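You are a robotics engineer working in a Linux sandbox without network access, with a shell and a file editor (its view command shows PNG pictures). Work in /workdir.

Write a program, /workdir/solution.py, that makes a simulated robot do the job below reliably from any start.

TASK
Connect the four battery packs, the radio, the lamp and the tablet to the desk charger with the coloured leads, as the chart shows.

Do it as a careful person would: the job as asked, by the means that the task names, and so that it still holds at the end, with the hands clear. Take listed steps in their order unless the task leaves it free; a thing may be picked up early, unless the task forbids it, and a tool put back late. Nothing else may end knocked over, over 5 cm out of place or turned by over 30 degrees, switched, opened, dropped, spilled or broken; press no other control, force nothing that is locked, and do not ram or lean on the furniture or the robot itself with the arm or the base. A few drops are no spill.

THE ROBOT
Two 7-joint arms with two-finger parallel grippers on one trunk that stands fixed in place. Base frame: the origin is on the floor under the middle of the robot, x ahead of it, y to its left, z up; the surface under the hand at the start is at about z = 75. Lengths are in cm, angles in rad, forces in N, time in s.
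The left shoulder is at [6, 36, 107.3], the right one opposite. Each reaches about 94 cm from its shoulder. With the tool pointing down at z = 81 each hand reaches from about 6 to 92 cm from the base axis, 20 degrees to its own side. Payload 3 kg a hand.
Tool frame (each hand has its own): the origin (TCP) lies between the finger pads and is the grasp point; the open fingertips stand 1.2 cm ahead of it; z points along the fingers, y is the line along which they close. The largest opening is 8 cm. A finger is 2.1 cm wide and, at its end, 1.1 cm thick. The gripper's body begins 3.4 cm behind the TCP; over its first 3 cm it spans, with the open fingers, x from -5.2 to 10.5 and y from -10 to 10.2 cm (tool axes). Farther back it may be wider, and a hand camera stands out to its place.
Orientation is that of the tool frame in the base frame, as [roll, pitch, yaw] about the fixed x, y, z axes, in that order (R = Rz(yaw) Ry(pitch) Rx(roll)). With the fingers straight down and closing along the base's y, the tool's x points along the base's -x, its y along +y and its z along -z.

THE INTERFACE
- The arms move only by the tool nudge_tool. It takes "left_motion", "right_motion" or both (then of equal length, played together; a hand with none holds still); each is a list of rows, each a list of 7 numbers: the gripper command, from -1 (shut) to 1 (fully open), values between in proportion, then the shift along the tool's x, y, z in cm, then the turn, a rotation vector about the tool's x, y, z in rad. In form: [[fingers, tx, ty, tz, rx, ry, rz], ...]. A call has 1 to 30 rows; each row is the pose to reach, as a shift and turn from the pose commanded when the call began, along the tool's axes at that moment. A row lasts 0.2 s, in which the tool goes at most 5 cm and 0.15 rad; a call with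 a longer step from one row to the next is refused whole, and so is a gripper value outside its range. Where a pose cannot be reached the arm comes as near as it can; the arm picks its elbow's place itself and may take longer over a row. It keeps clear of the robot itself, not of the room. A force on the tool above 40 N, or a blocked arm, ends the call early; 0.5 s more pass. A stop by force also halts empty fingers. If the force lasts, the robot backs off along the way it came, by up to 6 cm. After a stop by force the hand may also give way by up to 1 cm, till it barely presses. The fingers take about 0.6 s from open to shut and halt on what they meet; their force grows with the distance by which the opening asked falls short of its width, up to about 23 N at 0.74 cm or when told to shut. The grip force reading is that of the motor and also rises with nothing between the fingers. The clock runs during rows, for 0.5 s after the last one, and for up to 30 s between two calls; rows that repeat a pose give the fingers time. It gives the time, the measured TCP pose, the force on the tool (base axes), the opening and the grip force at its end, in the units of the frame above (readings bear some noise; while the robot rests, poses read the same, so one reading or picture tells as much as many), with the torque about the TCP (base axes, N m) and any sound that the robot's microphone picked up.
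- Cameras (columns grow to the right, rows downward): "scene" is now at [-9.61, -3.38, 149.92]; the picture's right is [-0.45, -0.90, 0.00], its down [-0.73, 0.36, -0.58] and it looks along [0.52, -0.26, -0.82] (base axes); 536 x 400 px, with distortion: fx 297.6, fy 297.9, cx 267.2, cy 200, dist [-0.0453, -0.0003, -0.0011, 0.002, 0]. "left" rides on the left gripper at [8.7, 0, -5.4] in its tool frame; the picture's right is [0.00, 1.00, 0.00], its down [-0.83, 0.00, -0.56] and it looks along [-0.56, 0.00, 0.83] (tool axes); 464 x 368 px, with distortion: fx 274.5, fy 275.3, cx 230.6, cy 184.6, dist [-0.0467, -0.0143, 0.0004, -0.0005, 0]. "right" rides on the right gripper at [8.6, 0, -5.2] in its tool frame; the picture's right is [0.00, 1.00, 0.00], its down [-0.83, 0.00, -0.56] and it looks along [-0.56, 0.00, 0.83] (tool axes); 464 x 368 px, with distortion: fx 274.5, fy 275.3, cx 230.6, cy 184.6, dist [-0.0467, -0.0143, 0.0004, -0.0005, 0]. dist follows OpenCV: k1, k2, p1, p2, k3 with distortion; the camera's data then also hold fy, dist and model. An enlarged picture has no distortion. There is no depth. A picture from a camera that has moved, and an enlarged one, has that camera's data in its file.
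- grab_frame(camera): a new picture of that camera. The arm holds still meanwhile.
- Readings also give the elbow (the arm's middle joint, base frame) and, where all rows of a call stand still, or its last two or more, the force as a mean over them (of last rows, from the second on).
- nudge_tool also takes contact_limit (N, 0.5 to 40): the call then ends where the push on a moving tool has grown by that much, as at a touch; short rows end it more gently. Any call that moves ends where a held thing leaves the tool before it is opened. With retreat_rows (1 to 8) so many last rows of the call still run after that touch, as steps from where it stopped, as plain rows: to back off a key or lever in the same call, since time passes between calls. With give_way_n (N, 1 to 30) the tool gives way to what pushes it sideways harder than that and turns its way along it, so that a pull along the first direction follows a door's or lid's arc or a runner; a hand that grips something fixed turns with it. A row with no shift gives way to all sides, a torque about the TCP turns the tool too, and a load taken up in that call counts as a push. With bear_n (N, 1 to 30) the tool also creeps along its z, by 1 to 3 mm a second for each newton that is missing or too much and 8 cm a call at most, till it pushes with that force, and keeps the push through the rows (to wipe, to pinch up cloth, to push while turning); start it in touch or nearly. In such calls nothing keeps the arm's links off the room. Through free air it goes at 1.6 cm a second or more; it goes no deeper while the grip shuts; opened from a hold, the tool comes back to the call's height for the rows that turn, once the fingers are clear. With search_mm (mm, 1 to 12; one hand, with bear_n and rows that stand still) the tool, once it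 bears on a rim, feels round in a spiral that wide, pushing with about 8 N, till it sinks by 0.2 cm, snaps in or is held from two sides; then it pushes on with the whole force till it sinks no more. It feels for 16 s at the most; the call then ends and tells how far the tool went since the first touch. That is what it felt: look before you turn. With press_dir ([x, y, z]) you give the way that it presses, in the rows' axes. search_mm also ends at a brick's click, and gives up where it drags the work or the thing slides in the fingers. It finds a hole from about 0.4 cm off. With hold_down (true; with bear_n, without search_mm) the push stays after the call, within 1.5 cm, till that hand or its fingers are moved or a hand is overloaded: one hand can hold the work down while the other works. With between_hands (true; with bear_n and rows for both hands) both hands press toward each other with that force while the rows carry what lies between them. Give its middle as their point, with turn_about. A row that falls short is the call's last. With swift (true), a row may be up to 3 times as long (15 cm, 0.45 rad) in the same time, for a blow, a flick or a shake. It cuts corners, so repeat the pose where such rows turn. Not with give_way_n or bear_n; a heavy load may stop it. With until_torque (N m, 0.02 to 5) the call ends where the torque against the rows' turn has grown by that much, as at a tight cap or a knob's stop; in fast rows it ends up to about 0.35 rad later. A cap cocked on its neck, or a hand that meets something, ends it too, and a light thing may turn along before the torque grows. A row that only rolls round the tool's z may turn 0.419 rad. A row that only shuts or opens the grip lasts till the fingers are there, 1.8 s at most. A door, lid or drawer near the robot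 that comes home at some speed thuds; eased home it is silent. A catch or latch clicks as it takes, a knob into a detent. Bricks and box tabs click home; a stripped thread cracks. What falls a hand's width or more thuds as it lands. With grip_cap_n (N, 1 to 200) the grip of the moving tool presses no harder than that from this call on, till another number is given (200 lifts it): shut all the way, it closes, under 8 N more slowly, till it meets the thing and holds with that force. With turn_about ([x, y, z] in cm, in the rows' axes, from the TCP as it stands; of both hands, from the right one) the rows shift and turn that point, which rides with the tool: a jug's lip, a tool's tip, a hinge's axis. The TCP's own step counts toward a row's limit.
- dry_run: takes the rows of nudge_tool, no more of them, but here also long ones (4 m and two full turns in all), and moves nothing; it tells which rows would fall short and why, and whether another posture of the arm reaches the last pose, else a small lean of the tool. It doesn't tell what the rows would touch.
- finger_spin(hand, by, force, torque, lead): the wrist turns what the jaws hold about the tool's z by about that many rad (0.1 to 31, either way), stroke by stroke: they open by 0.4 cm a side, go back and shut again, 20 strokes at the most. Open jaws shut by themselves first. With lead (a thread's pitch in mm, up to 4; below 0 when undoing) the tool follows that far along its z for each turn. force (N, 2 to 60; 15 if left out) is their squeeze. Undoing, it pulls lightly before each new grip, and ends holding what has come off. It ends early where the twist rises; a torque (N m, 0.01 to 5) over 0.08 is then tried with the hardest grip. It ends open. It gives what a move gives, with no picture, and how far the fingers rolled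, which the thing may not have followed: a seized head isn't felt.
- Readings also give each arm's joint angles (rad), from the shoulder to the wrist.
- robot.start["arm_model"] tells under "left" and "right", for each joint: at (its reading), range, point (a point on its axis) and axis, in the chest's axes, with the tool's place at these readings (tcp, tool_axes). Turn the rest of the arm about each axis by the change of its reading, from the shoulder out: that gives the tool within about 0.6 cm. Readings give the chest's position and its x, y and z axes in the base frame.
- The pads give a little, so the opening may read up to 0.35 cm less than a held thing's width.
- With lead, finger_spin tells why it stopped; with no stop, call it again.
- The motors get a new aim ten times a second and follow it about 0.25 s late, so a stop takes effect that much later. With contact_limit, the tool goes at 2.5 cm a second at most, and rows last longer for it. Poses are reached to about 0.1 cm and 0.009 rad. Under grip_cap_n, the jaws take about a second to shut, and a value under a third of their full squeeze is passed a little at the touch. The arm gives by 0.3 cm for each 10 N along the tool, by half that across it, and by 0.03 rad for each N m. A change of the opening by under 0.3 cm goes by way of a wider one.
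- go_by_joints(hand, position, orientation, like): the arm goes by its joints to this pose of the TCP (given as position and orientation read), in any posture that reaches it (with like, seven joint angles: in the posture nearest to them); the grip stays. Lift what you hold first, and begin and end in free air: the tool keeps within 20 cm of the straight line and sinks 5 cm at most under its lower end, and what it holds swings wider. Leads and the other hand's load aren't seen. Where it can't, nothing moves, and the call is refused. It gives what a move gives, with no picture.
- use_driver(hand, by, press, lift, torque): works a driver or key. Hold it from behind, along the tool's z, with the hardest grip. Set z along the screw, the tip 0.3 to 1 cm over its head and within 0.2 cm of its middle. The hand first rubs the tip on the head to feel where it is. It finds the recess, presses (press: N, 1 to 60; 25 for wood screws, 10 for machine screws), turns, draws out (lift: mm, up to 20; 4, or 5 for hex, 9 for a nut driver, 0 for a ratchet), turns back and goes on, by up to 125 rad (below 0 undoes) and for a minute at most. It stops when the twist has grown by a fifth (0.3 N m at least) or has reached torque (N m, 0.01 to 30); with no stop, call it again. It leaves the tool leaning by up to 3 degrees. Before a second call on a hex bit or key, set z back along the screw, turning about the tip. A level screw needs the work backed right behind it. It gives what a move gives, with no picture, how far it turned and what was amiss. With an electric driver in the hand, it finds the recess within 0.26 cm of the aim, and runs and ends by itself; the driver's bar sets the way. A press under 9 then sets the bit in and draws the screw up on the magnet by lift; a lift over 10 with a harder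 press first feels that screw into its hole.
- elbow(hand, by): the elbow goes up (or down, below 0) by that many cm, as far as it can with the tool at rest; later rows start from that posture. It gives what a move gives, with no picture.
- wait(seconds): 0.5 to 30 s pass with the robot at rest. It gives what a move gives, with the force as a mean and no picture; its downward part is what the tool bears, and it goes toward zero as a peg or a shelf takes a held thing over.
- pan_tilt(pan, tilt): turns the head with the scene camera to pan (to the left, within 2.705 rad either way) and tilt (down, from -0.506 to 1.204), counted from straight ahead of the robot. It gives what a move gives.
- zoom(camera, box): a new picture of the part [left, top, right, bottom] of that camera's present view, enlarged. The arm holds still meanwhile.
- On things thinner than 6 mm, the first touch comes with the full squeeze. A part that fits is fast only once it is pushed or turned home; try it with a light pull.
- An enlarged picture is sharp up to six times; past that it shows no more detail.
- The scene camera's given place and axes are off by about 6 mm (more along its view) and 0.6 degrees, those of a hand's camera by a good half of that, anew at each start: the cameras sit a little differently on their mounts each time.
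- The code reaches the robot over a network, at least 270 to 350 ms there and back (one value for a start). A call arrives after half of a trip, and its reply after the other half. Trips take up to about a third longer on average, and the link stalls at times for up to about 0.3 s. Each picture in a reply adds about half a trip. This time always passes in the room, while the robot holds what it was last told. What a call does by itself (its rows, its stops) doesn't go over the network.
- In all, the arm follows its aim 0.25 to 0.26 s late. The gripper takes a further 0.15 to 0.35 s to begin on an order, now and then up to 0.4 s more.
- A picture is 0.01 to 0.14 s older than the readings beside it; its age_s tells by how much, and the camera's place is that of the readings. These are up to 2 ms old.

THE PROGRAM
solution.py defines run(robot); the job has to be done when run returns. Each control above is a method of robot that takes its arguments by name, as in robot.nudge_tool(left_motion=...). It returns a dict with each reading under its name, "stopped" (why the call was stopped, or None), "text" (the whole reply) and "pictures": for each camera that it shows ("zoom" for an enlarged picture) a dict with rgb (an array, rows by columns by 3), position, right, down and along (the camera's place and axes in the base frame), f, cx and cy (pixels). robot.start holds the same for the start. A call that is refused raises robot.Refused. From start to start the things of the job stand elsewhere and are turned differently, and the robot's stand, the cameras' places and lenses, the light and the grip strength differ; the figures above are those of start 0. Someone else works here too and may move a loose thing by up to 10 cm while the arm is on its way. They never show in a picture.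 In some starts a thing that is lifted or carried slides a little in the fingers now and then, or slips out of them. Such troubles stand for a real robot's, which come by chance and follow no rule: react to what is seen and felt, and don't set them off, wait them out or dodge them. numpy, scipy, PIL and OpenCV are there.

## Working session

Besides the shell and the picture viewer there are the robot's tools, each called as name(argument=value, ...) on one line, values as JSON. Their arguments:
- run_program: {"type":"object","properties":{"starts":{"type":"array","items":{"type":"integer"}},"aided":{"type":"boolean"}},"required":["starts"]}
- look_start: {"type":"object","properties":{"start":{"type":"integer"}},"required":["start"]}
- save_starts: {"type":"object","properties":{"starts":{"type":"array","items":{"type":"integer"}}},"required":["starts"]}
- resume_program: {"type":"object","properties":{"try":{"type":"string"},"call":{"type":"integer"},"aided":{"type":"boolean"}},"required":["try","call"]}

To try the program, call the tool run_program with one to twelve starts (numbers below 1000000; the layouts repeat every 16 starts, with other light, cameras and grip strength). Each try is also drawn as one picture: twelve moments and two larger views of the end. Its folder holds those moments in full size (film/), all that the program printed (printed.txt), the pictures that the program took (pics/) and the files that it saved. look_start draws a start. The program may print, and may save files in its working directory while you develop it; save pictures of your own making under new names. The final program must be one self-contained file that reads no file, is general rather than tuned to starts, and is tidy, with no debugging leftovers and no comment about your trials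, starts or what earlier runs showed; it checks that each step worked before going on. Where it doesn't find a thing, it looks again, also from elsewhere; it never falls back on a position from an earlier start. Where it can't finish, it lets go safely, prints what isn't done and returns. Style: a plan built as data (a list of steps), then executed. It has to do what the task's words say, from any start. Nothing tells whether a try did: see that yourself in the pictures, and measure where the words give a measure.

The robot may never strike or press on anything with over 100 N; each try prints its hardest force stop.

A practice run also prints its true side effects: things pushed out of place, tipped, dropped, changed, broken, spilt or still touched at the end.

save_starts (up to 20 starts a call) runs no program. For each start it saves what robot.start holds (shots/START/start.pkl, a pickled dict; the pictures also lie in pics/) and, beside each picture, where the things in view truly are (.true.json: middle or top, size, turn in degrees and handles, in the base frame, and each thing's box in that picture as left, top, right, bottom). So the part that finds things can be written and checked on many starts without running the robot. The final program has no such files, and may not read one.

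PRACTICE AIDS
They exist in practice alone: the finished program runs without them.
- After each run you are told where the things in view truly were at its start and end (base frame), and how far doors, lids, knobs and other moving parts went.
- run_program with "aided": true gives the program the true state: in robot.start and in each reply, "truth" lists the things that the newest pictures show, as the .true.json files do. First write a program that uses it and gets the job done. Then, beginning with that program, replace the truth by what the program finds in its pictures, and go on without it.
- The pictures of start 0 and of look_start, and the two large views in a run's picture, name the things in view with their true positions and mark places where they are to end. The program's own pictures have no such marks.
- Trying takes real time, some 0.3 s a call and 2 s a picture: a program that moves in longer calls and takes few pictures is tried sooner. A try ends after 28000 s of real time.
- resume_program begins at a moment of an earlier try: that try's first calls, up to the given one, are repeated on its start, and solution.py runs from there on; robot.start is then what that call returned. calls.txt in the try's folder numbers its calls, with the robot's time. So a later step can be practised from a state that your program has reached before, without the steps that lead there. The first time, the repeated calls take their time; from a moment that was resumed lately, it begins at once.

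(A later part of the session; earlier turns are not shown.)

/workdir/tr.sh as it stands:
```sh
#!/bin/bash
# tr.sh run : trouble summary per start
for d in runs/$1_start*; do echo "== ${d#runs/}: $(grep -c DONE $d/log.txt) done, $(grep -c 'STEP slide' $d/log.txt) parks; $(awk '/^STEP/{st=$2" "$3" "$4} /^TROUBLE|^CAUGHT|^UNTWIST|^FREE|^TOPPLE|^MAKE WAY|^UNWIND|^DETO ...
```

run_program(starts=[272,273,284,286,285,287,280,281,282,274,275,276])

```text
start 272: the program ran to its end; ended at 1378 s after 559 calls; force stops 0; side effects: none; picture: runs/037_start272/film.png
truly, at the start (base frame, cm): yellow charging lead middle [34.5, 1.0, 75.2]; yellow barrel plug middle [46.7, 2.2, 75.5], turned -95.0 degrees; yellow barrel plug middle [46.3, -2.6, 75.5], turned -95.0 degrees; black charging lead middle [41.4, -8.7, 75.2]; black barrel plug middle [52.7, -3.7, 75.5], turned -77.0 degrees; black barrel plug middle [53.8, -8.4, 75.5], turned -77.0 degrees; red charging lead middle [37.9, -17.7, 75.2]; red barrel plug middle [49.4, -13.0, 75.5], turned -79.0 degrees; red barrel plug middle [50.1, -17.8, 75.5], turned -80.0 degrees; blue charging lead middle [32.5, -24.7, 75.3]; blue barrel plug middle [44.0, -26.0, 75.5], turned -111.0 degrees; blue barrel plug middle [44.0, -30.7, 75.5], turned -111.0 degrees; green charging lead middle [41.9, -33.6, 75.2]; green flat plug middle [54.1, -35.8, 75.4], turned -111.0 degrees; green small plug middle [52.2, -40.2, 75.4], turned -112.0 degrees; orange charging lead middle [33.3, -44.0, 75.2]
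truly, at the end (base frame, cm): yellow charging lead middle [46.1, -11.3, 76.6]; yellow barrel plug middle [55.3, -20.3, 78.6], turned -90.0 degrees; yellow barrel plug middle [55.3, -6.5, 78.5], turned -90.0 degrees; black charging lead middle [44.9, -8.0, 76.9]; black barrel plug middle [55.3, 0.3, 78.6], turned 106.0 degrees; black barrel plug middle [55.3, -14.5, 78.7], turned -90.0 degrees; red charging lead middle [44.5, -13.4, 76.4]; red barrel plug middle [55.3, -3.1, 78.6], turned -90.0 degrees; red barrel plug middle [55.3, -23.2, 78.6], turned -90.0 degrees; blue charging lead middle [45.1, -7.9, 77.4]; blue barrel plug middle [55.3, -17.4, 78.6], turned -90.0 degrees; blue barrel plug middle [55.3, 3.7, 78.6], turned -90.0 degrees; green charging lead middle [46.0, -46.6, 76.6]; green flat plug middle [55.3, -32.9, 78.6], turned -89.0 degrees; green small plug middle [55.2, -60.7, 78.6], turned -90.0 degrees; orange charging lead middle [45.1, -39.4, 76.6]
All leads are connected.

start 273: the program ran to its end; ended at 1550 s after 667 calls; force stops 1, the hardest at 40 N; side effects: none; picture: runs/037_start273/film.png
truly, at the start (base frame, cm): yellow charging lead middle [43.0, 9.7, 75.2]; yellow barrel plug middle [55.3, 9.3, 75.5], turned -103.0 degrees; yellow barrel plug middle [54.2, 4.6, 75.5], turned -103.0 degrees; black charging lead middle [44.7, -13.6, 75.3]; black barrel plug middle [54.5, -6.2, 75.5], turned -63.0 degrees; black barrel plug middle [56.7, -10.5, 75.5], turned -63.0 degrees; red charging lead middle [33.1, -19.1, 75.3]; red barrel plug middle [45.1, -14.5, 75.5], turned -75.0 degrees; red barrel plug middle [44.5, -19.1, 75.6], turned -69.0 degrees; blue charging lead middle [41.2, -23.9, 75.3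]; blue barrel plug middle [52.0, -20.5, 75.5], turned -86.0 degrees; blue barrel plug middle [54.2, -24.5, 75.5], turned -83.0 degrees; green charging lead middle [40.3, -37.5, 75.2]; green flat plug middle [52.5, -35.7, 75.4], turned -93.0 degrees; green small plug middle [52.1, -40.5, 75.4], turned -93.0 degrees; orange charging lead middle [35.2, -54.0, 75.2]
truly, at the end (base frame, cm): yellow charging lead middle [44.8, -12.9, 76.9]; yellow barrel plug middle [55.3, -20.3, 78.5], turned -90.0 degrees; yellow barrel plug middle [55.3, -6.5, 78.6], turned -90.0 degrees; black charging lead middle [44.0, -6.0, 76.5]; black barrel plug middle [55.3, 0.3, 78.6], turned -90.0 degrees; black barrel plug middle [55.3, -14.5, 78.6], turned -90.0 degrees; red charging lead middle [44.5, -13.3, 76.9]; red barrel plug middle [55.3, -3.0, 78.6], turned -91.0 degrees; red barrel plug middle [55.3, -23.2, 78.6], turned -90.0 degrees; blue charging lead middle [46.5, -7.3, 77.0]; blue barrel plug middle [55.3, -17.4, 78.6], turned -90.0 degrees; blue barrel plug middle [55.3, 3.7, 78.6], turned -89.0 degrees; green charging lead middle [45.9, -46.6, 76.8]; green flat plug middle [55.3, -32.9, 78.6], turned -90.0 degrees; green small plug middle [55.2, -60.7, 78.6], turned -90.0 degrees; orange charging lead middle [45.1, -39.4, 76.8]
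All leads are connected.

start 284: the program ran to its end; ended at 1492 s after 636 calls; force stops 1, the hardest at 40 N; side effects: none; picture: runs/037_start284/film.png
truly, at the start (base frame, cm): yellow charging lead middle [40.7, 6.9, 75.2]; yellow barrel plug middle [52.6, 10.1, 75.5], turned -86.0 degrees; yellow barrel plug middle [52.9, 5.4, 75.5], turned -86.0 degrees; black charging lead middle [35.2, -8.7, 75.2]; black barrel plug middle [47.5, -8.1, 75.5], turned -99.0 degrees; black barrel plug middle [46.8, -12.9, 75.5], turned -99.0 degrees; red charging lead middle [35.9, -20.4, 75.2]; red barrel plug middle [47.6, -16.9, 75.5], turned -85.0 degrees; red barrel plug middle [48.1, -21.6, 75.5], turned -85.0 degrees; blue charging lead middle [42.7, -33.6, 75.2]; blue barrel plug middle [54.3, -32.6, 75.5], turned -84.0 degrees; blue barrel plug middle [54.8, -37.3, 75.5], turned -83.0 degrees; green charging lead middle [35.9, -38.2, 75.2]; green flat plug middle [48.2, -37.7, 75.4], turned -99.0 degrees; green small plug middle [47.4, -42.4, 75.4], turned -99.0 degrees; orange charging lead middle [32.9, -47.7, 75.2]
truly, at the end (base frame, cm): yellow charging lead middle [45.0, -13.3, 76.8]; yellow barrel plug middle [55.3, -20.3, 78.6], turned -90.0 degrees; yellow barrel plug middle [55.3, -6.5, 78.6], turned -90.0 degrees; black charging lead middle [43.9, -7.3, 76.5]; black barrel plug middle [55.3, 0.3, 78.6], turned -90.0 degrees; black barrel plug middle [55.3, -14.5, 78.6], turned -90.0 degrees; red charging lead middle [44.5, -12.8, 76.6]; red barrel plug middle [55.3, -3.1, 78.6], turned -90.0 degrees; red barrel plug middle [55.3, -23.1, 78.6], turned -93.0 degrees; blue charging lead middle [46.4, -6.7, 77.2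]; blue barrel plug middle [55.3, -17.4, 78.6], turned -90.0 degrees; blue barrel plug middle [55.3, 3.7, 78.6], turned -90.0 degrees; green charging lead middle [45.9, -47.1, 76.7]; green flat plug middle [55.3, -32.9, 78.6], turned -89.0 degrees; green small plug middle [55.2, -60.7, 78.6], turned -90.0 degrees; orange charging lead middle [45.2, -39.4, 76.5]
All leads are connected.

start 286: the program ran to its end; ended at 1512 s after 624 calls; force stops 0; side effects: none; picture: runs/037_start286/film.png
truly, at the start (base frame, cm): yellow charging lead middle [29.6, 4.8, 75.2]; yellow barrel plug middle [39.1, 11.1, 75.5], turned -69.0 degrees; yellow barrel plug middle [42.1, 8.2, 75.5], turned -73.0 degrees; black charging lead middle [31.9, -0.7, 76.4]; black barrel plug middle [43.7, 2.8, 75.7], turned -73.0 degrees; black barrel plug middle [43.9, -2.0, 75.5], turned -100.0 degrees; red charging lead middle [41.8, -0.8, 75.2]; red barrel plug middle [53.2, 3.5, 75.5], turned -80.0 degrees; red barrel plug middle [54.1, -1.2, 75.5], turned -80.0 degrees; blue charging lead middle [38.6, -17.9, 75.2]; blue barrel plug middle [50.6, -15.0, 75.5], turned -87.0 degrees; blue barrel plug middle [50.8, -19.7, 75.5], turned -87.0 degrees; green charging lead middle [39.1, -27.9, 75.2]; green flat plug middle [50.9, -24.6, 75.4], turned -86.0 degrees; green small plug middle [51.1, -29.4, 75.4], turned -86.0 degrees; orange charging lead middle [31.2, -36.0, 75.2]
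truly, at the end (base frame, cm): yellow charging lead middle [43.7, -3.0, 76.6]; yellow barrel plug middle [55.3, 3.5, 78.5], turned -90.0 degrees; yellow barrel plug middle [55.3, -10.3, 78.5], turned -91.0 degrees; black charging lead middle [43.9, 3.3, 76.7]; black barrel plug middle [55.3, 10.3, 78.6], turned -90.0 degrees; black barrel plug middle [55.3, -4.5, 78.6], turned -90.0 degrees; red charging lead middle [44.5, -3.0, 76.4]; red barrel plug middle [55.3, 6.9, 78.5], turned -90.0 degrees; red barrel plug middle [55.3, -13.2, 78.6], turned -90.0 degrees; blue charging lead middle [45.3, 2.1, 77.6]; blue barrel plug middle [55.3, -7.4, 78.6], turned -90.0 degrees; blue barrel plug middle [55.3, 13.7, 78.6], turned -88.0 degrees; green charging lead middle [45.9, -36.7, 76.5]; green flat plug middle [55.3, -23.0, 78.6], turned -87.0 degrees; green small plug middle [55.2, -50.7, 78.6], turned -90.0 degrees; orange charging lead middle [45.1, -29.2, 76.6]
All leads are connected.

start 285: the program ran to its end; ended at 1561 s after 672 calls; force stops 0; side effects: none; picture: runs/037_start285/film.png
truly, at the start (base frame, cm): yellow charging lead middle [54.9, 9.8, 75.2]; yellow barrel plug middle [67.1, 12.0, 75.5], turned -91.0 degrees; yellow barrel plug middle [67.0, 7.2, 75.5], turned -91.0 degrees; black charging lead middle [54.1, 3.4, 75.2]; black barrel plug middle [66.4, 3.8, 75.5], turned -99.0 degrees; black barrel plug middle [65.6, -1.0, 75.5], turned -99.0 degrees; red charging lead middle [55.4, -4.7, 76.5]; red barrel plug middle [67.4, -2.8, 75.5], turned -103.0 degrees; red barrel plug middle [67.1, -7.5, 75.5], turned -46.0 degrees; blue charging lead middle [54.4, -9.7, 75.3]; blue barrel plug middle [65.9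, -14.4, 75.5], turned -125.0 degrees; blue barrel plug middle [63.1, -18.3, 75.5], turned -123.0 degrees; green charging lead middle [56.8, -29.5, 75.2]; green flat plug middle [69.0, -28.0, 75.4], turned -94.0 degrees; green small plug middle [68.6, -32.8, 75.4], turned -94.0 degrees; orange charging lead middle [52.4, -44.0, 75.2]
truly, at the end (base frame, cm): yellow charging lead middle [64.9, -3.4, 76.9]; yellow barrel plug middle [75.3, -10.3, 78.6], turned -90.0 degrees; yellow barrel plug middle [75.3, 3.5, 78.6], turned -90.0 degrees; black charging lead middle [64.0, 3.7, 76.3]; black barrel plug middle [75.3, 10.3, 78.6], turned -89.0 degrees; black barrel plug middle [75.3, -4.5, 78.6], turned -90.0 degrees; red charging lead middle [64.5, -3.7, 76.6]; red barrel plug middle [75.3, 6.9, 78.6], turned -90.0 degrees; red barrel plug middle [75.3, -13.2, 78.5], turned -90.0 degrees; blue charging lead middle [64.9, 2.8, 77.5]; blue barrel plug middle [75.3, -7.4, 78.6], turned -90.0 degrees; blue barrel plug middle [75.3, 13.7, 78.6], turned -90.0 degrees; green charging lead middle [66.0, -36.6, 76.6]; green flat plug middle [75.3, -22.9, 78.6], turned -90.0 degrees; green small plug middle [75.2, -50.7, 78.5], turned -90.0 degrees; orange charging lead middle [65.1, -29.5, 76.7]
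All leads are connected.

start 287: the program ran to its end; ended at 2604 s after 1108 calls; force stops 0; side effects: none; picture: runs/037_start287/film.png
truly, at the start (base frame, cm): yellow charging lead middle [50.8, 4.6, 75.2]; yellow barrel plug middle [63.0, 6.4, 75.5], turned -92.0 degrees; yellow barrel plug middle [62.8, 1.6, 75.5], turned -92.0 degrees; black charging lead middle [47.0, -8.7, 75.4]; black barrel plug middle [57.9, -2.8, 75.6], turned -70.0 degrees; black barrel plug middle [59.1, -7.2, 75.6], turned -71.0 degrees; red charging lead middle [52.8, -8.5, 75.2]; red barrel plug middle [64.2, -13.2, 75.5], turned -125.0 degrees; red barrel plug middle [61.5, -17.1, 75.5], turned -123.0 degrees; blue charging lead middle [47.7, -24.4, 75.2]; blue barrel plug middle [59.6, -21.3, 75.5], turned -86.0 degrees; blue barrel plug middle [59.9, -26.1, 75.5], turned -86.0 degrees; green charging lead middle [44.4, -33.8, 75.3]; green flat plug middle [56.9, -33.6, 75.4], turned -96.0 degrees; green small plug middle [55.4, -38.2, 75.5], turned -101.0 degrees; orange charging lead middle [51.9, -33.5, 75.4]
truly, at the end (base frame, cm): yellow charging lead middle [57.0, -11.1, 77.4]; yellow barrel plug middle [65.3, -15.3, 78.6], turned -89.0 degrees; yellow barrel plug middle [65.3, -1.5, 78.6], turned -90.0 degrees; black charging lead middle [53.9, -2.0, 76.4]; black barrel plug middle [65.3, 5.3, 78.6], turned -90.0 degrees; black barrel plug middle [65.3, -9.5, 78.6], turned -91.0 degrees; red charging lead middle [58.5, -6.8, 77.0]; red barrel plug middle [65.3, 1.9, 78.7], turned -89.0 degrees; red barrel plug middle [65.2, -18.2, 78.6], turned -90.0 degrees; blue charging lead middle [58.6, -6.5, 78.1]; blue barrel plug middle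 [65.3, -12.3, 78.6], turned 88.0 degrees; blue barrel plug middle [65.2, 8.4, 78.6], turned -81.0 degrees; green charging lead middle [59.6, -35.6, 78.1]; green flat plug middle [56.5, -13.2, 77.6], turned 18.0 degrees; green small plug middle [65.1, -55.5, 78.6], turned -97.0 degrees; orange charging lead middle [56.6, -30.8, 76.7]
port A: its plug wasn't found
port C: its cable is out of the hand's reach
port A: its cable is out of the hand's reach
port C: its cable is out of the hand's reach
port C: its cable is out of the hand's reach
port A: its cable is out of the hand's reach
port A: its cable is out of the hand's reach
port C: its cable is out of the hand's reach
port C: its cable is out of the hand's reach
port A: its cable is out of the hand's reach
port A: its cable is out of the hand's reach
port C: its cable is out of the hand's reach

start 280: the program ran to its end; ended at 1284 s after 543 calls; force stops 0; side effects: none; picture: runs/037_start280/film.png
truly, at the start (base frame, cm): yellow charging lead middle [45.0, 11.6, 75.3]; yellow barrel plug middle [56.6, 15.7, 75.5], turned -82.0 degrees; yellow barrel plug middle [57.3, 11.0, 75.6], turned -82.0 degrees; black charging lead middle [40.8, -6.2, 74.9]; black barrel plug middle [53.5, -3.3, 75.5], turned -87.0 degrees; black barrel plug middle [52.1, -9.7, 75.6], turned -89.0 degrees; red charging lead middle [54.6, 7.0, 75.2]; red barrel plug middle [66.4, 3.4, 75.5], turned -118.0 degrees; red barrel plug middle [64.1, -0.8, 75.5], turned -118.0 degrees; blue charging lead middle [51.9, -9.0, 75.2]; blue barrel plug middle [64.0, -8.5, 75.5], turned -101.0 degrees; blue barrel plug middle [63.7, -13.4, 75.5], turned -96.0 degrees; green charging lead middle [51.9, -22.9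, 75.3]; green flat plug middle [62.9, -19.6, 75.4], turned -97.0 degrees; green small plug middle [64.8, -24.6, 75.4], turned -87.0 degrees; orange charging lead middle [44.6, -24.9, 75.2]
truly, at the end (base frame, cm): yellow charging lead middle [58.8, 2.0, 76.5]; yellow barrel plug middle [70.3, 8.5, 78.6], turned -90.0 degrees; yellow barrel plug middle [70.3, -5.3, 78.6], turned -90.0 degrees; black charging lead middle [60.2, 8.3, 77.1]; black barrel plug middle [70.3, 0.6, 78.6], turned -92.0 degrees; black barrel plug middle [70.3, 15.3, 78.7], turned -90.0 degrees; red charging lead middle [59.5, 1.7, 76.4]; red barrel plug middle [70.3, 11.9, 78.6], turned -90.0 degrees; red barrel plug middle [70.3, -8.2, 78.5], turned -90.0 degrees; blue charging lead middle [60.7, 7.8, 78.0]; blue barrel plug middle [70.3, -2.4, 78.6], turned -90.0 degrees; blue barrel plug middle [70.3, 18.7, 78.6], turned -90.0 degrees; green charging lead middle [60.8, -31.7, 76.5]; green flat plug middle [70.2, -18.0, 78.6], turned -85.0 degrees; green small plug middle [70.1, -45.6, 78.6], turned -95.0 degrees; orange charging lead middle [60.2, -24.3, 76.5]
All leads are connected.

start 281: the program ran to its end; ended at 1439 s after 599 calls; force stops 0; side effects: none; picture: runs/037_start281/film.png
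truly, at the start (base frame, cm): yellow charging lead middle [37.3, -2.3, 75.2]; yellow barrel plug middle [49.3, 0.3, 75.5], turned -89.0 degrees; yellow barrel plug middle [49.4, -4.5, 75.5], turned -89.0 degrees; black charging lead middle [46.1, -8.2, 75.2]; black barrel plug middle [58.2, -6.0, 75.5], turned -91.0 degrees; black barrel plug middle [58.2, -10.8, 75.5], turned -91.0 degrees; red charging lead middle [45.6, -16.2, 75.2]; red barrel plug middle [57.9, -16.5, 75.5], turned -103.0 degrees; red barrel plug middle [56.9, -21.2, 75.5], turned -103.0 degrees; blue charging lead middle [45.6, -31.0, 75.2]; blue barrel plug middle [56.5, -25.3, 75.5], turned -74.0 degrees; blue barrel plug middle [57.8, -29.9, 75.5], turned -74.0 degrees; green charging lead middle [45.9, -46.1, 75.4]; green flat plug middle [56.5, -39.8, 75.5], turned -69.0 degrees; green small plug middle [57.6, -43.6, 75.5], turned -74.0 degrees; orange charging lead middle [46.1, -46.2, 75.4]
truly, at the end (base frame, cm): yellow charging lead middle [49.8, -18.4, 77.0]; yellow barrel plug middle [60.3, -25.3, 78.6], turned -90.0 degrees; yellow barrel plug middle [60.3, -11.5, 78.6], turned -90.0 degrees; black charging lead middle [49.0, -11.1, 76.6]; black barrel plug middle [60.3, -4.7, 78.6], turned -90.0 degrees; black barrel plug middle [60.3, -19.5, 78.6], turned -90.0 degrees; red charging lead middle [49.4, -18.4, 76.8]; red barrel plug middle [60.3, -8.1, 78.6], turned -90.0 degrees; red barrel plug middle [60.3, -28.2, 78.6], turned -90.0 degrees; blue charging lead middle [51.4, -12.3, 77.0]; blue barrel plug middle [60.3, -22.4, 78.6], turned -90.0 degrees; blue barrel plug middle [60.3, -1.3, 78.6], turned -90.0 degrees; green charging lead middle [53.2, -51.7, 77.5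]; green flat plug middle [60.3, -37.9, 78.6], turned 90.0 degrees; green small plug middle [60.2, -65.7, 78.6], turned 90.0 degrees; orange charging lead middle [50.3, -44.2, 76.3]
All leads are connected.

start 282: the program ran to its end; ended at 1559 s after 619 calls; force stops 0; side effects: none; picture: runs/037_start282/film.png
truly, at the start (base frame, cm): yellow charging lead middle [48.3, 24.4, 75.2]; yellow barrel plug middle [60.3, 21.8, 75.5], turned -113.0 degrees; yellow barrel plug middle [58.4, 17.4, 75.5], turned -113.0 degrees; black charging lead middle [44.7, 3.1, 75.3]; black barrel plug middle [56.0, 7.4, 75.5], turned -57.0 degrees; red charging lead middle [41.3, 1.0, 75.5]; red barrel plug middle [52.7, -2.1, 75.6], turned -103.0 degrees; blue charging lead middle [46.9, -18.4, 75.2]; blue barrel plug middle [59.2, -19.1, 75.5], turned -105.0 degrees; blue barrel plug middle [58.0, -23.8, 75.5], turned -105.0 degrees; green charging lead middle [38.8, -18.4, 75.3]; green flat plug middle [51.1, -19.3, 75.4], turned -105.0 degrees; green small plug middle [49.6, -23.9, 75.4], turned -105.0 degrees; orange charging lead middle [47.4, -39.2, 75.2]; orange flat plug middle [57.2, -31.9, 75.4], turned -64.0 degrees; orange small plug middle [59.2, -36.2, 75.4], turned -64.0 degrees
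truly, at the end (base frame, cm): yellow charging lead middle [50.4, 4.5, 76.5]; yellow barrel plug middle [60.3, -5.3, 78.6], turned -90.0 degrees; yellow barrel plug middle [60.3, 8.5, 78.6], turned -90.0 degrees; black charging lead middle [50.5, 5.2, 77.8]; black barrel plug middle [60.3, 0.5, 78.5], turned 9.0 degrees; black barrel plug middle [60.3, 15.3, 78.6], turned 91.0 degrees; red charging lead middle [51.2, 3.0, 76.4]; red barrel plug middle [60.3, -8.1, 78.6], turned -93.0 degrees; red barrel plug middle [60.3, 11.9, 78.6], turned -90.0 degrees; blue charging lead middle [50.1, 7.3, 77.4]; blue barrel plug middle [60.3, -2.4, 78.6], turned -90.0 degrees; blue barrel plug middle [60.3, 18.7, 78.6], turned -89.0 degrees; green charging lead middle [51.0, -31.6, 76.7]; green flat plug middle [60.3, -17.9, 78.6], turned -89.0 degrees; green small plug middle [60.2, -45.7, 78.6], turned -90.0 degrees; orange charging lead middle [50.1, -24.4, 76.5]
All leads are connected.

start 274: the program ran to its end; ended at 1441 s after 585 calls; force stops 0; side effects: none; picture: runs/037_start274/film.png
truly, at the start (base frame, cm): yellow charging lead middle [48.9, 5.9, 75.2]; yellow barrel plug middle [60.7, 9.4, 75.5], turned -85.0 degrees; yellow barrel plug middle [61.1, 4.6, 75.5], turned -85.0 degrees; black charging lead middle [56.6, 0.9, 75.2]; black barrel plug middle [69.1, 2.8, 75.5], turned -106.0 degrees; black barrel plug middle [67.8, -1.9, 75.5], turned -106.0 degrees; red charging lead middle [57.1, -18.4, 75.2]; red barrel plug middle [66.8, -10.9, 75.5], turned -64.0 degrees; red barrel plug middle [69.0, -15.2, 75.5], turned -64.0 degrees; blue charging lead middle [56.5, -33.5, 75.6]; blue barrel plug middle [66.7, -26.7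, 75.5], turned -72.0 degrees; blue barrel plug middle [68.2, -31.3, 75.5], turned -72.0 degrees; green charging lead middle [50.0, -29.6, 75.2]; green flat plug middle [61.7, -33.3, 75.4], turned -118.0 degrees; green small plug middle [59.3, -37.4, 75.4], turned -118.0 degrees; orange charging lead middle [45.2, -42.3, 75.2]
truly, at the end (base frame, cm): yellow charging lead middle [60.0, -8.2, 76.8]; yellow barrel plug middle [70.3, -15.3, 78.6], turned -90.0 degrees; yellow barrel plug middle [70.3, -1.5, 78.6], turned -90.0 degrees; black charging lead middle [59.0, -3.1, 76.5]; black barrel plug middle [70.3, 5.3, 78.6], turned -90.0 degrees; black barrel plug middle [70.3, -9.5, 78.6], turned -90.0 degrees; red charging lead middle [59.6, -8.9, 76.7]; red barrel plug middle [70.3, 1.9, 78.6], turned -90.0 degrees; red barrel plug middle [70.3, -18.2, 78.6], turned -90.0 degrees; blue charging lead middle [60.3, -3.0, 78.4]; blue barrel plug middle [70.3, -12.4, 78.6], turned -90.0 degrees; blue barrel plug middle [70.3, 8.7, 78.6], turned -90.0 degrees; green charging lead middle [61.0, -42.1, 76.8]; green flat plug middle [70.3, -27.9, 78.6], turned -90.0 degrees; green small plug middle [70.2, -55.7, 78.6], turned -90.0 degrees; orange charging lead middle [60.2, -34.4, 76.5]
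All leads are connected.

start 275: the program ran to its end; ended at 1321 s after 545 calls; force stops 0; side effects: none; picture: runs/037_start275/film.png
truly, at the start (base frame, cm): yellow charging lead middle [44.7, 19.8, 75.4]; yellow barrel plug middle [56.9, 20.3, 75.5], turned -96.0 degrees; yellow barrel plug middle [56.4, 15.7, 75.5], turned -105.0 degrees; black charging lead middle [44.4, 14.1, 75.2]; black barrel plug middle [55.2, 8.5, 75.5], turned -122.0 degrees; black barrel plug middle [52.4, 4.6, 75.5], turned -126.0 degrees; red charging lead middle [40.2, 0.7, 75.2]; red barrel plug middle [52.5, -0.3, 75.5], turned -106.0 degrees; red barrel plug middle [51.2, -4.9, 75.5], turned -106.0 degrees; blue charging lead middle [45.3, -9.3, 75.2]; blue barrel plug middle [57.6, -10.0, 75.5], turned -105.0 degrees; blue barrel plug middle [56.4, -14.7, 75.5], turned -105.0 degrees; green charging lead middle [36.0, -24.9, 75.3]; green flat plug middle [46.5, -19.0, 75.4], turned -68.0 degrees; green small plug middle [48.2, -23.4, 75.4], turned -72.0 degrees; orange charging lead middle [37.5, -30.3, 75.2]
truly, at the end (base frame, cm): yellow charging lead middle [49.9, 2.1, 76.7]; yellow barrel plug middle [60.3, -5.3, 78.5], turned -90.0 degrees; yellow barrel plug middle [60.3, 8.5, 78.6], turned -90.0 degrees; black charging lead middle [49.2, 8.9, 76.3]; black barrel plug middle [60.3, 15.3, 78.6], turned -90.0 degrees; black barrel plug middle [60.3, 0.5, 78.6], turned -90.0 degrees; red charging lead middle [49.6, 1.3, 76.6]; red barrel plug middle [60.3, 11.9, 78.6], turned -90.0 degrees; red barrel plug middle [60.3, -8.2, 78.6], turned -89.0 degrees; blue charging lead middle [51.4, 8.1, 77.1]; blue barrel plug middle [60.3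, -2.4, 78.6], turned -90.0 degrees; blue barrel plug middle [60.3, 18.7, 78.6], turned -90.0 degrees; green charging lead middle [51.0, -31.4, 76.9]; green flat plug middle [60.3, -17.9, 78.6], turned -90.0 degrees; green small plug middle [60.2, -45.7, 78.6], turned -90.0 degrees; orange charging lead middle [50.1, -24.4, 76.5]
All leads are connected.

start 276: the program ran to its end; ended at 1432 s after 584 calls; force stops 0; side effects: none; picture: runs/037_start276/film.png
truly, at the start (base frame, cm): yellow charging lead middle [48.3, -2.7, 75.2]; yellow barrel plug middle [60.3, 0.4, 75.5], turned -86.0 degrees; yellow barrel plug middle [60.6, -4.4, 75.5], turned -86.0 degrees; black charging lead middle [50.5, -10.8, 75.2]; black barrel plug middle [62.7, -9.7, 75.5], turned -96.0 degrees; black barrel plug middle [62.2, -14.5, 75.5], turned -96.0 degrees; red charging lead middle [50.4, -20.7, 75.2]; red barrel plug middle [62.6, -21.7, 75.5], turned -106.0 degrees; red barrel plug middle [61.3, -26.3, 75.5], turned -106.0 degrees; blue charging lead middle [48.4, -29.2, 75.2]; blue barrel plug middle [61.0, -30.0, 75.5], turned -95.0 degrees; blue barrel plug middle [59.3, -33.6, 75.5], turned -102.0 degrees; green charging lead middle [51.3, -38.4, 75.2]; green flat plug middle [63.5, -40.7, 75.4], turned -107.0 degrees; green small plug middle [61.5, -44.9, 75.4], turned -113.0 degrees; orange charging lead middle [45.8, -57.5, 75.4]
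truly, at the end (base frame, cm): yellow charging lead middle [60.0, -18.4, 76.9]; yellow barrel plug middle [70.3, -25.3, 78.6], turned -89.0 degrees; yellow barrel plug middle [70.3, -11.5, 78.6], turned -90.0 degrees; black charging lead middle [58.9, -11.8, 76.4]; black barrel plug middle [70.3, -4.7, 78.6], turned -90.0 degrees; black barrel plug middle [70.3, -19.5, 78.6], turned -90.0 degrees; red charging lead middle [59.6, -19.0, 76.9]; red barrel plug middle [70.3, -8.1, 78.6], turned -90.0 degrees; red barrel plug middle [70.3, -28.2, 78.6], turned -90.0 degrees; blue charging lead middle [61.4, -11.9, 77.2]; blue barrel plug middle [70.3, -22.4, 78.6], turned -90.0 degrees; blue barrel plug middle [70.3, -1.3, 78.6], turned -90.0 degrees; green charging lead middle [60.8, -51.7, 76.5]; green flat plug middle [70.2, -38.0, 78.6], turned -85.0 degrees; green small plug middle [70.2, -65.7, 78.6], turned -90.0 degrees; orange charging lead middle [60.2, -44.3, 76.6]
All leads are connected.
```

```bash
cd /workdir; ./tr.sh 037 260; grep -H "40 N\|limit of 40\|over 40\|above 40" runs/037_start{273,284}/log.txt | cut -c1-420; grep -c "^ASKEW" runs/037*/log.txt
```

```text
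== 037_start272: 14 done, 6 parks; 
   401 slide_back port 1: MAKE WAY port 1 3.5; 
   680 deliver pack 2: FREE; 
   1012 deliver port A: fingers don't hold it alon; 
== 037_start273: 14 done, 9 parks; 
   416 slide_back port 3: MAKE WAY pack 4 8.3; 
   510 deliver port 1: MAKE WAY pack 4 4.7; 
   863 deliver pack 3: its plug is entangled with; its plug is entangled with; 
   1085 deliver port 3: MAKE WAY tablet 3.7; 
   1094 slide_back tablet green: its plug is entangled with; 
   1288 deliver port C: plug needs a better grip; FREE; 
== 037_start274: 14 done, 4 parks; 
   511 deliver port 4: its plug is entangled with; its plug is entangled with; FREE; 
   795 deliver port 2: its plug is entangled with; 
   1126 deliver tablet green: FREE; 
== 037_start275: 14 done, 7 parks; 
   408 slide_back port 2: MAKE WAY pack 3 7.0; 
== 037_start276: 14 done, 6 parks; 
   660 deliver pack 4: FREE; 
   1025 deliver port B: fingers don't hold it alon; its plug is entangled with; in drag its cable is out o; fingers don't hold it alon; its plug is entangled with; FREE; 
   1158 deliver radio purple: plug lies out of hand's re; 
== 037_start280: 14 done, 7 parks; 
== 037_start281: 14 done, 9 parks; 
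   928 deliver port A: MAKE WAY port C 7.1; 
   937 slide_back port C: its plug is entangled with; 
   1003 deliver port B: its plug is entangled with; its plug is entangled with; FREE; 
== 037_start282: 14 done, 4 parks; 
   430 deliver pack 3: something is under fingers; 
   607 deliver port 1: its plug is entangled with; plug lies out of hand's re; plug lies out of hand's re; plug lies out of hand's re; FREE; 
   878 deliver pack 2: plug lies out of hand's re; 
== 037_start284: 14 done, 5 parks; 
   154 slide_back pack 3: UNWIND; 
   345 slide_back port C: MAKE WAY pack 3 1.7; 
   374 slide_back pack 3: arm can't get there clear ; 
   891 deliver pack 1: fingers don't hold it alon; 
   1190 deliver tablet green: its plug is entangled with; 
== 037_start285: 14 done, 13 parks; 
   457 slide_back port C: MAKE WAY pack 1 1.7; 
   707 deliver pack 2: MAKE WAY pack 4 6.3; 
   716 slide_back pack 4: its plug is entangled with; its plug is entangled with; FREE; 
   869 deliver port 2: MAKE WAY pack 3 2.8; 
   876 slide_back pack 3: its plug is entangled with; 
== 037_start286: 14 done, 9 parks; 
   464 slide_back pack 1: MAKE WAY port 2 4.0; 
   555 deliver pack 3: MAKE WAY port 2 4.3; 
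   747 deliver port 3: its plug is entangled with; 
== 037_start287: 12 done, 32 parks; 
   521 deliver pack 2: MAKE WAY port 2 3.1; 
   605 deliver port 4: MAKE WAY port 2 4.3; 
   614 slide_back port 2: its plug is entangled with; its plug is entangled with; FREE; 
   739 deliver pack 3: its plug is entangled with; CAUGHT; lead or hand caught on som; MAKE WAY port 2 5.9; 
   885 slide_back port 2: its plug is entangled with; its plug is entangled with; FREE; 
   1219 deliver port A: its plug is entangled with; in drag its cable is out o; its plug is entangled with; its plug wasn't found; GAVE UP Step(action=<funct; 
   1355 deliver lamp orange: its plug is entangled with; MAKE WAY tablet 5.1; 
   1600 deliver port C: its plug is entangled with; in drag its cable is out o; its plug is entangled with; in drag its cable is out o; something is under fingers; its plug is entangled with; in drag its cable is out o; its plug is entangled with; in drag its 
   1691 deliver tablet green: CAUGHT; lead or hand caught on som; CAUGHT; lead or hand caught on som; FREE; CAUGHT; lead or hand caught on som; 
   1945 slide_back port A: its plug is entangled with; in drag its cable is out o; its plug is entangled with; in drag its cable is out o; plug lies out of hand's re; in drag its cable is out o; GAVE UP Step(action=<funct; 
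   2010 slide_back port C: its plug is entangled with; in drag its cable is out o; its plug is entangled with; in drag its cable is out o; plug lies out of hand's re; in drag its cable is out o; GAVE UP Step(action=<funct; 
   2085 deliver port C: its plug is entangled with; in drag its cable is out o; its plug is entangled with; in drag its cable is out o; plug lies out of hand's re; in drag its cable is out o; its plug is entangled with; in drag its cable is out o; its plug is 
   2166 deliver port A: its plug is entangled with; in drag its cable is out o; its plug is entangled with; in drag its cable is out o; plug lies out of hand's re; in drag its cable is out o; its plug is entangled with; in drag its cable is out o; its plug is 
   2392 slide_back port A: its plug is entangled with; in drag its cable is out o; its plug is entangled with; in drag its cable is out o; plug lies out of hand's re; in drag its cable is out o; GAVE UP Step(action=<funct; 
   2457 slide_back port C: its plug is entangled with; in drag its cable is out o; its plug is entangled with; in drag its cable is out o; plug lies out of hand's re; in drag its cable is out o; GAVE UP Step(action=<funct; 
   2532 deliver port C: its plug is entangled with; in drag its cable is out o; its plug is entangled with; in drag its cable is out o; plug lies out of hand's re; in drag its cable is out o; its plug is entangled with; in drag its cable is out o; its plug is 
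   2613 deliver port A: its plug is entangled with; in drag its cable is out o; its plug is entangled with; in drag its cable is out o; plug lies out of hand's re; in drag its cable is out o; its plug is entangled with; in drag its cable is out o; its plug is 
   2823 slide_back port A: its plug is entangled with; in drag its cable is out o; its plug is entangled with; in drag its cable is out o; plug lies out of hand's re; in drag its cable is out o; GAVE UP Step(action=<funct; 
   2888 slide_back port C: its plug is entangled with; in drag its cable is out o; its plug is entangled with; in drag its cable is out o; plug lies out of hand's re; in drag its cable is out o; GAVE UP Step(action=<funct; 
runs/037_start273/log.txt:    878s settle [33.45 -9.83 76.21] [ 0.53 -0.   -0.  ] err [-0.08 -0.02  0.02] F [0.8, -0.4, -0.3] w 1.62 q [-1.2, -0.6, 2.2, 2.6, 1.4, 0.5, -0.7] stopped in row 7 (right hand): the force on the tool passed its limit at 40 N (the readings are from after the 
runs/037_start284/log.txt:    908s close_on [ 50.11 -35.98  76.5 ] [-0.24 -0.    0.35] err [ 0.04 -0.03 -0.12] F [-0.1, 0.5, 0.2] w 1.98 q [-1.0, 0.6, 0.7, 2.5, -2.0, 0.4, 1.8] stopped in row 1 (right hand): the force on the tool passed its limit at 40 N (the readings are from after the 
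runs/037_start272/log.txt:1
runs/037_start273/log.txt:1
runs/037_start274/log.txt:1
runs/037_start275/log.txt:1
runs/037_start276/log.txt:2
runs/037_start280/log.txt:0
runs/037_start281/log.txt:1
runs/037_start282/log.txt:1
runs/037_start284/log.txt:1
runs/037_start285/log.txt:1
runs/037_start286/log.txt:1
runs/037_start287/log.txt:6
```

```bash
cd /workdir && cat ev.sh mv.sh; grep -n "^ORDER\|^PARK\|^PLAN\|^STEP\|^DONE" runs/037_start287/log.txt | head -75 | cut -c1-200; ./mv.sh 037_start273 866 882 250 | tail -3; grep -B6 -A4 "878s settle" runs/037_start273/log.txt | cut -c1-200;  grep -B8 -A4 "908s close_on" runs/037_start284/log.txt | cut -c1-200
```

```text
#!/bin/bash
# ev.sh run_start from to : events without moves
sed -n "$2,$3p" runs/$1/log.txt | grep -vE "^ +[0-9]+s |cand|swing|touch off|PIC|CHECK|second look|held |patch|pushed" | sed 's/ \+/ /g; s/ypr \[ \?\([-0-9.]*\) [^]]*\]/y\1/g' | cut -c1-${4:-200}
#!/bin/bash
# mv.sh run_start from to : events with moves, short
sed -n "$2,$3p" runs/$1/log.txt | grep -vE "cand|touch off" | sed 's/ \+/ /g; s/err \[[^]]*\]//; s/stopped in row.*/STOP/; s/ypr \[ \?\([-0-9.]*\) [^]]*\]/y\1/g' | cut -c1-${4:-170}
111:ORDER ('black', 'red', 'yellow', 'blue', 'orange', 'purple', 'green') 16.9 {('black', 'red'): 0.3}
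112:PARK [('tablet', 'green', 8.0), ('port C', 'green', 12.5), ('pack 1', 'blue', 4.0), ('pack 4', 'yellow', 17.6), ('port 3', 'yellow', 13.0), ('pack 3', 'red', 8.5)]
113:STEP slide_back tablet green misses 0
137:STEP slide_back port C green misses 0
160:STEP slide_back pack 1 blue misses 0
185:STEP slide_back pack 4 yellow misses 0
211:STEP slide_back port 3 yellow misses 0
243:STEP slide_back pack 3 red misses 0
337:ORDER ('black', 'red', 'yellow', 'blue', 'orange', 'purple', 'green') 6.4 {('blue', 'orange'): 1.7}
389:PLAN ['port 1', 'pack 2', 'port 4', 'pack 3', 'pack 4', 'port 3', 'port 2', 'pack 1', 'port A', 'lamp', 'port B', 'radio', 'port C', 'tablet']
411:STEP deliver port 1 black misses 0
441:DONE port 1
467:STEP deliver pack 2 black misses 0
496:DONE pack 2
522:STEP slide_back port 2 blue misses 0
546:STEP deliver port 4 red misses 0
579:DONE port 4
606:STEP slide_back port 2 blue misses 0
644:STEP slide_back port 2 blue misses 1
690:STEP slide_back port 2 blue misses 2
723:STEP deliver pack 3 red misses 0
767:STEP deliver pack 3 red misses 1
819:STEP deliver pack 3 red misses 2
858:DONE pack 3
878:STEP slide_back port 2 blue misses 0
921:STEP slide_back port 2 blue misses 1
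964:STEP slide_back port 2 blue misses 2
995:STEP deliver pack 4 yellow misses 0
1033:DONE pack 4
1053:STEP deliver port 3 yellow misses 0
1083:DONE port 3
1096:STEP deliver port 2 blue misses 0
1129:DONE port 2
1142:STEP deliver pack 1 blue misses 0
1172:DONE pack 1
1190:STEP deliver port A orange misses 0
1223:STEP deliver port A orange misses 1
1266:STEP deliver port A orange misses 2
1348:STEP deliver lamp orange misses 0
1387:STEP deliver lamp orange misses 1
1459:DONE lamp
1470:STEP slide_back tablet green misses 0
1494:STEP deliver port B purple misses 0
1530:DONE port B
1540:STEP deliver radio purple misses 0
1571:DONE radio
1574:STEP deliver port C green misses 0
1604:STEP deliver port C green misses 1
1614:STEP deliver port C green misses 2
1629:STEP deliver port C green misses 3
1641:STEP deliver port C green misses 4
1651:STEP deliver port C green misses 5
1671:STEP deliver tablet green misses 0
1725:STEP deliver tablet green misses 1
1783:STEP deliver tablet green misses 2
1829:STEP deliver tablet green misses 0
1878:DONE tablet
1935:ORDER ('green', 'orange') 2.8 {('green', 'orange'): 2.8}
1936:PARK [('port A', 'orange', 8.2), ('port C', 'green', 10.0)]
1937:STEP slide_back port A orange misses 0
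1957:STEP slide_back port A orange misses 1
1977:STEP slide_back port A orange misses 2
2002:STEP slide_back port C green misses 0
2014:STEP slide_back port C green misses 1
2026:STEP slide_back port C green misses 2
2069:ORDER ('green', 'orange') 1.3 {('green', 'orange'): 1.3}
2070:PLAN ['port C', 'port A']
2077:STEP deliver port C green misses 0
2089:STEP deliver port C green misses 1
2101:STEP deliver port C green misses 2
2117:STEP deliver port C green misses 3
2129:STEP deliver port C green misses 4
2141:STEP deliver port C green misses 5
2158:STEP deliver port A orange misses 0
2178:STEP deliver port A orange misses 1
 grasp red cable [ 30.96 -19.75 75.16] y-1.45 m0.00 ([0.0, 0.0, 0.0, 1.4, 0.0, 1.2, 0.0], 2.6)
 grasp red cable [ 31.13 -20.36 75.16] y-1.38 m0.00 ([0.0, 0.0, 0.0, 1.4, 0.0, 1.2, 0.0], 2.8)
 grasp red cable [ 31.22 -21.39 75.16] y-1.44 m0.00 ([0.0, 0.0, 0.0, 1.4, 0.0, 1.2, 0.0], 3.0)
    866s reach [32.45 -9.54 97.7 ] [-0.   -0.   -0.25] err [-0.02  0.01  0.01] F [0.3, -0.3, -1.2] w 1.62 q [-0.1, -0.4, 0.8, 2.6, 0.5, 1.1, 0.4]  
    867s reach [32.47 -9.5  97.71] [-0.   -0.   -0.25] err [0.   0.05 0.02] F [0.4, 0.2, 0.1] w 1.62 q [-0.3, -0.5, 1.0, 2.6, 0.6, 1.2, 0.3]  
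    868s reach [32.47 -9.51 97.75] [ 0.   -0.   -0.25] err [0.   0.04 0.06] F [-0.1, -0.3, 0.4] w 1.62 q [-0.5, -0.7, 1.2, 2.6, 0.8, 1.3, 0.1]  
    871s reach [33.68 -9.78 80.83] [0.53 0.   0.  ] err [0.15 0.03 0.07] F [0.4, 0.5, 0.4] w 1.62 q [-1.0, -0.5, 2.0, 2.7, 1.1, 0.5, -0.6]  
    873s close_on [33.58 -9.77 77.7 ] [0.53 0.   0.  ] err [0.05 0.04 0.01] F [0.5, -0.1, 0.3] w 1.62 q [-1.1, -0.6, 2.2, 2.6, 1.3, 0.5, -0.7]  
    876s settle [33.51 -9.83 76.53] [ 0.53 -0.   -0.  ] err [-0.02 -0.02  0.09] F [-0.3, 0.8, -0.1] w 1.62 q [-1.2, -0.6, 2.2, 2.6, 1.3, 0.5, -0.7]  
    878s settle [33.45 -9.83 76.21] [ 0.53 -0.   -0.  ] err [-0.08 -0.02  0.02] F [0.8, -0.4, -0.3] w 1.62 q [-1.2, -0.6, 2.2, 2.6, 1.4, 0.5, -0.7] stopped in row 7 (right hand): the force on the tool
    touch off [-0.08 -0.02  0.02]
    880s close_on [33.45 -9.83 76.21] [ 0.53 -0.   -0.  ] err [0. 0. 0.] F [0.3, -0.6, -0.6] w 0.28 q [-1.2, -0.6, 2.2, 2.6, 1.4, 0.5, -0.7]  
    883s drag [ 29.41 -10.    77.45] [ 0.18  0.01 -0.  ] err [-0.01  0.1  -0.01] F [0.2, 1.1, -0.8] w 0.28 q [-1.0, -0.6, 2.1, 2.7, 1.4, 0.5, -0.3]  
    884s drag [ 29.38 -10.06  76.71] [ 0.18  0.01 -0.  ] err [-0.04  0.04  0.05] F [-0.1, 0.3, 0.4] w 0.28 q [-1.0, -0.6, 2.2, 2.7, 1.4, 0.5, -0.3]  
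    899s reach [ 50.04 -35.89  81.1 ] [-0.24  0.    0.35] err [-0.04  0.05 -0.02] F [-0.1, 0.2, -0.2] w 2.29 q [-1.0, 0.4, 0.8, 2.5, -1.8, 0.3, 1.7]  
    PIC 61 look
    second look blue round [ 51.87 -36.4   75.58] ypr [-0.24  0.02  0.04] m0.93 blue round [ 51.86 -36.4   75.56] ypr [-0.24  0.05  0.03] m0.93
    grasp blue round [ 51.87 -36.4   75.58] ypr [-0.24  0.02  0.04] m0.93 ([0.0, 0.35, 0.0, 1.85, 0.0, 1.2, 0.0], 0.0)
    902s close_on [ 50.06 -35.99  78.13] [-0.24  0.    0.35] err [-0.01 -0.04  0.01] F [0.2, 0.2, -0.5] w 2.29 q [-1.0, 0.5, 0.8, 2.5, -1.9, 0.4, 1.8]  
    905s settle [ 50.07 -35.86  76.94] [-0.24  0.    0.35] err [-0.    0.09  0.07] F [-0.9, -0.1, -0.4] w 2.29 q [-1.0, 0.6, 0.8, 2.5, -2.0, 0.4, 1.8]  
    907s settle [ 50.04 -35.96  76.58] [-0.24  0.    0.35] err [-0.03 -0.01 -0.04] F [0.2, -0.5, -0.7] w 2.29 q [-1.0, 0.6, 0.7, 2.5, -2.0, 0.4, 1.8]  
    touch off [-0.03 -0.01 -0.04]
    908s close_on [ 50.11 -35.98  76.5 ] [-0.24 -0.    0.35] err [ 0.04 -0.03 -0.12] F [-0.1, 0.5, 0.2] w 1.98 q [-1.0, 0.6, 0.7, 2.5, -2.0, 0.4, 1.8] stopped in row 1 (right hand): the force on the t
    910s pick [ 50.11 -35.99  76.51] [-0.24 -0.    0.35] err [ 0.   -0.01  0.01] F [0.3, -0.3, 1.6] w 3.01 q [-1.0, 0.6, 0.7, 2.5, -2.0, 0.4, 1.8]  
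TROUBLE the fingers don't hold it alone
STEP deliver pack 1 blue misses 1
    913s look_down [ 50.07 -36.03  83.03] [-0.24 -0.    0.35] err [-0.04 -0.05 -0.  ] F [0.1, 0.1, -0.6] w 3.01 q [-1.0, 0.3, 0.8, 2.6, -1.7, 0.2, 1.6]  
```

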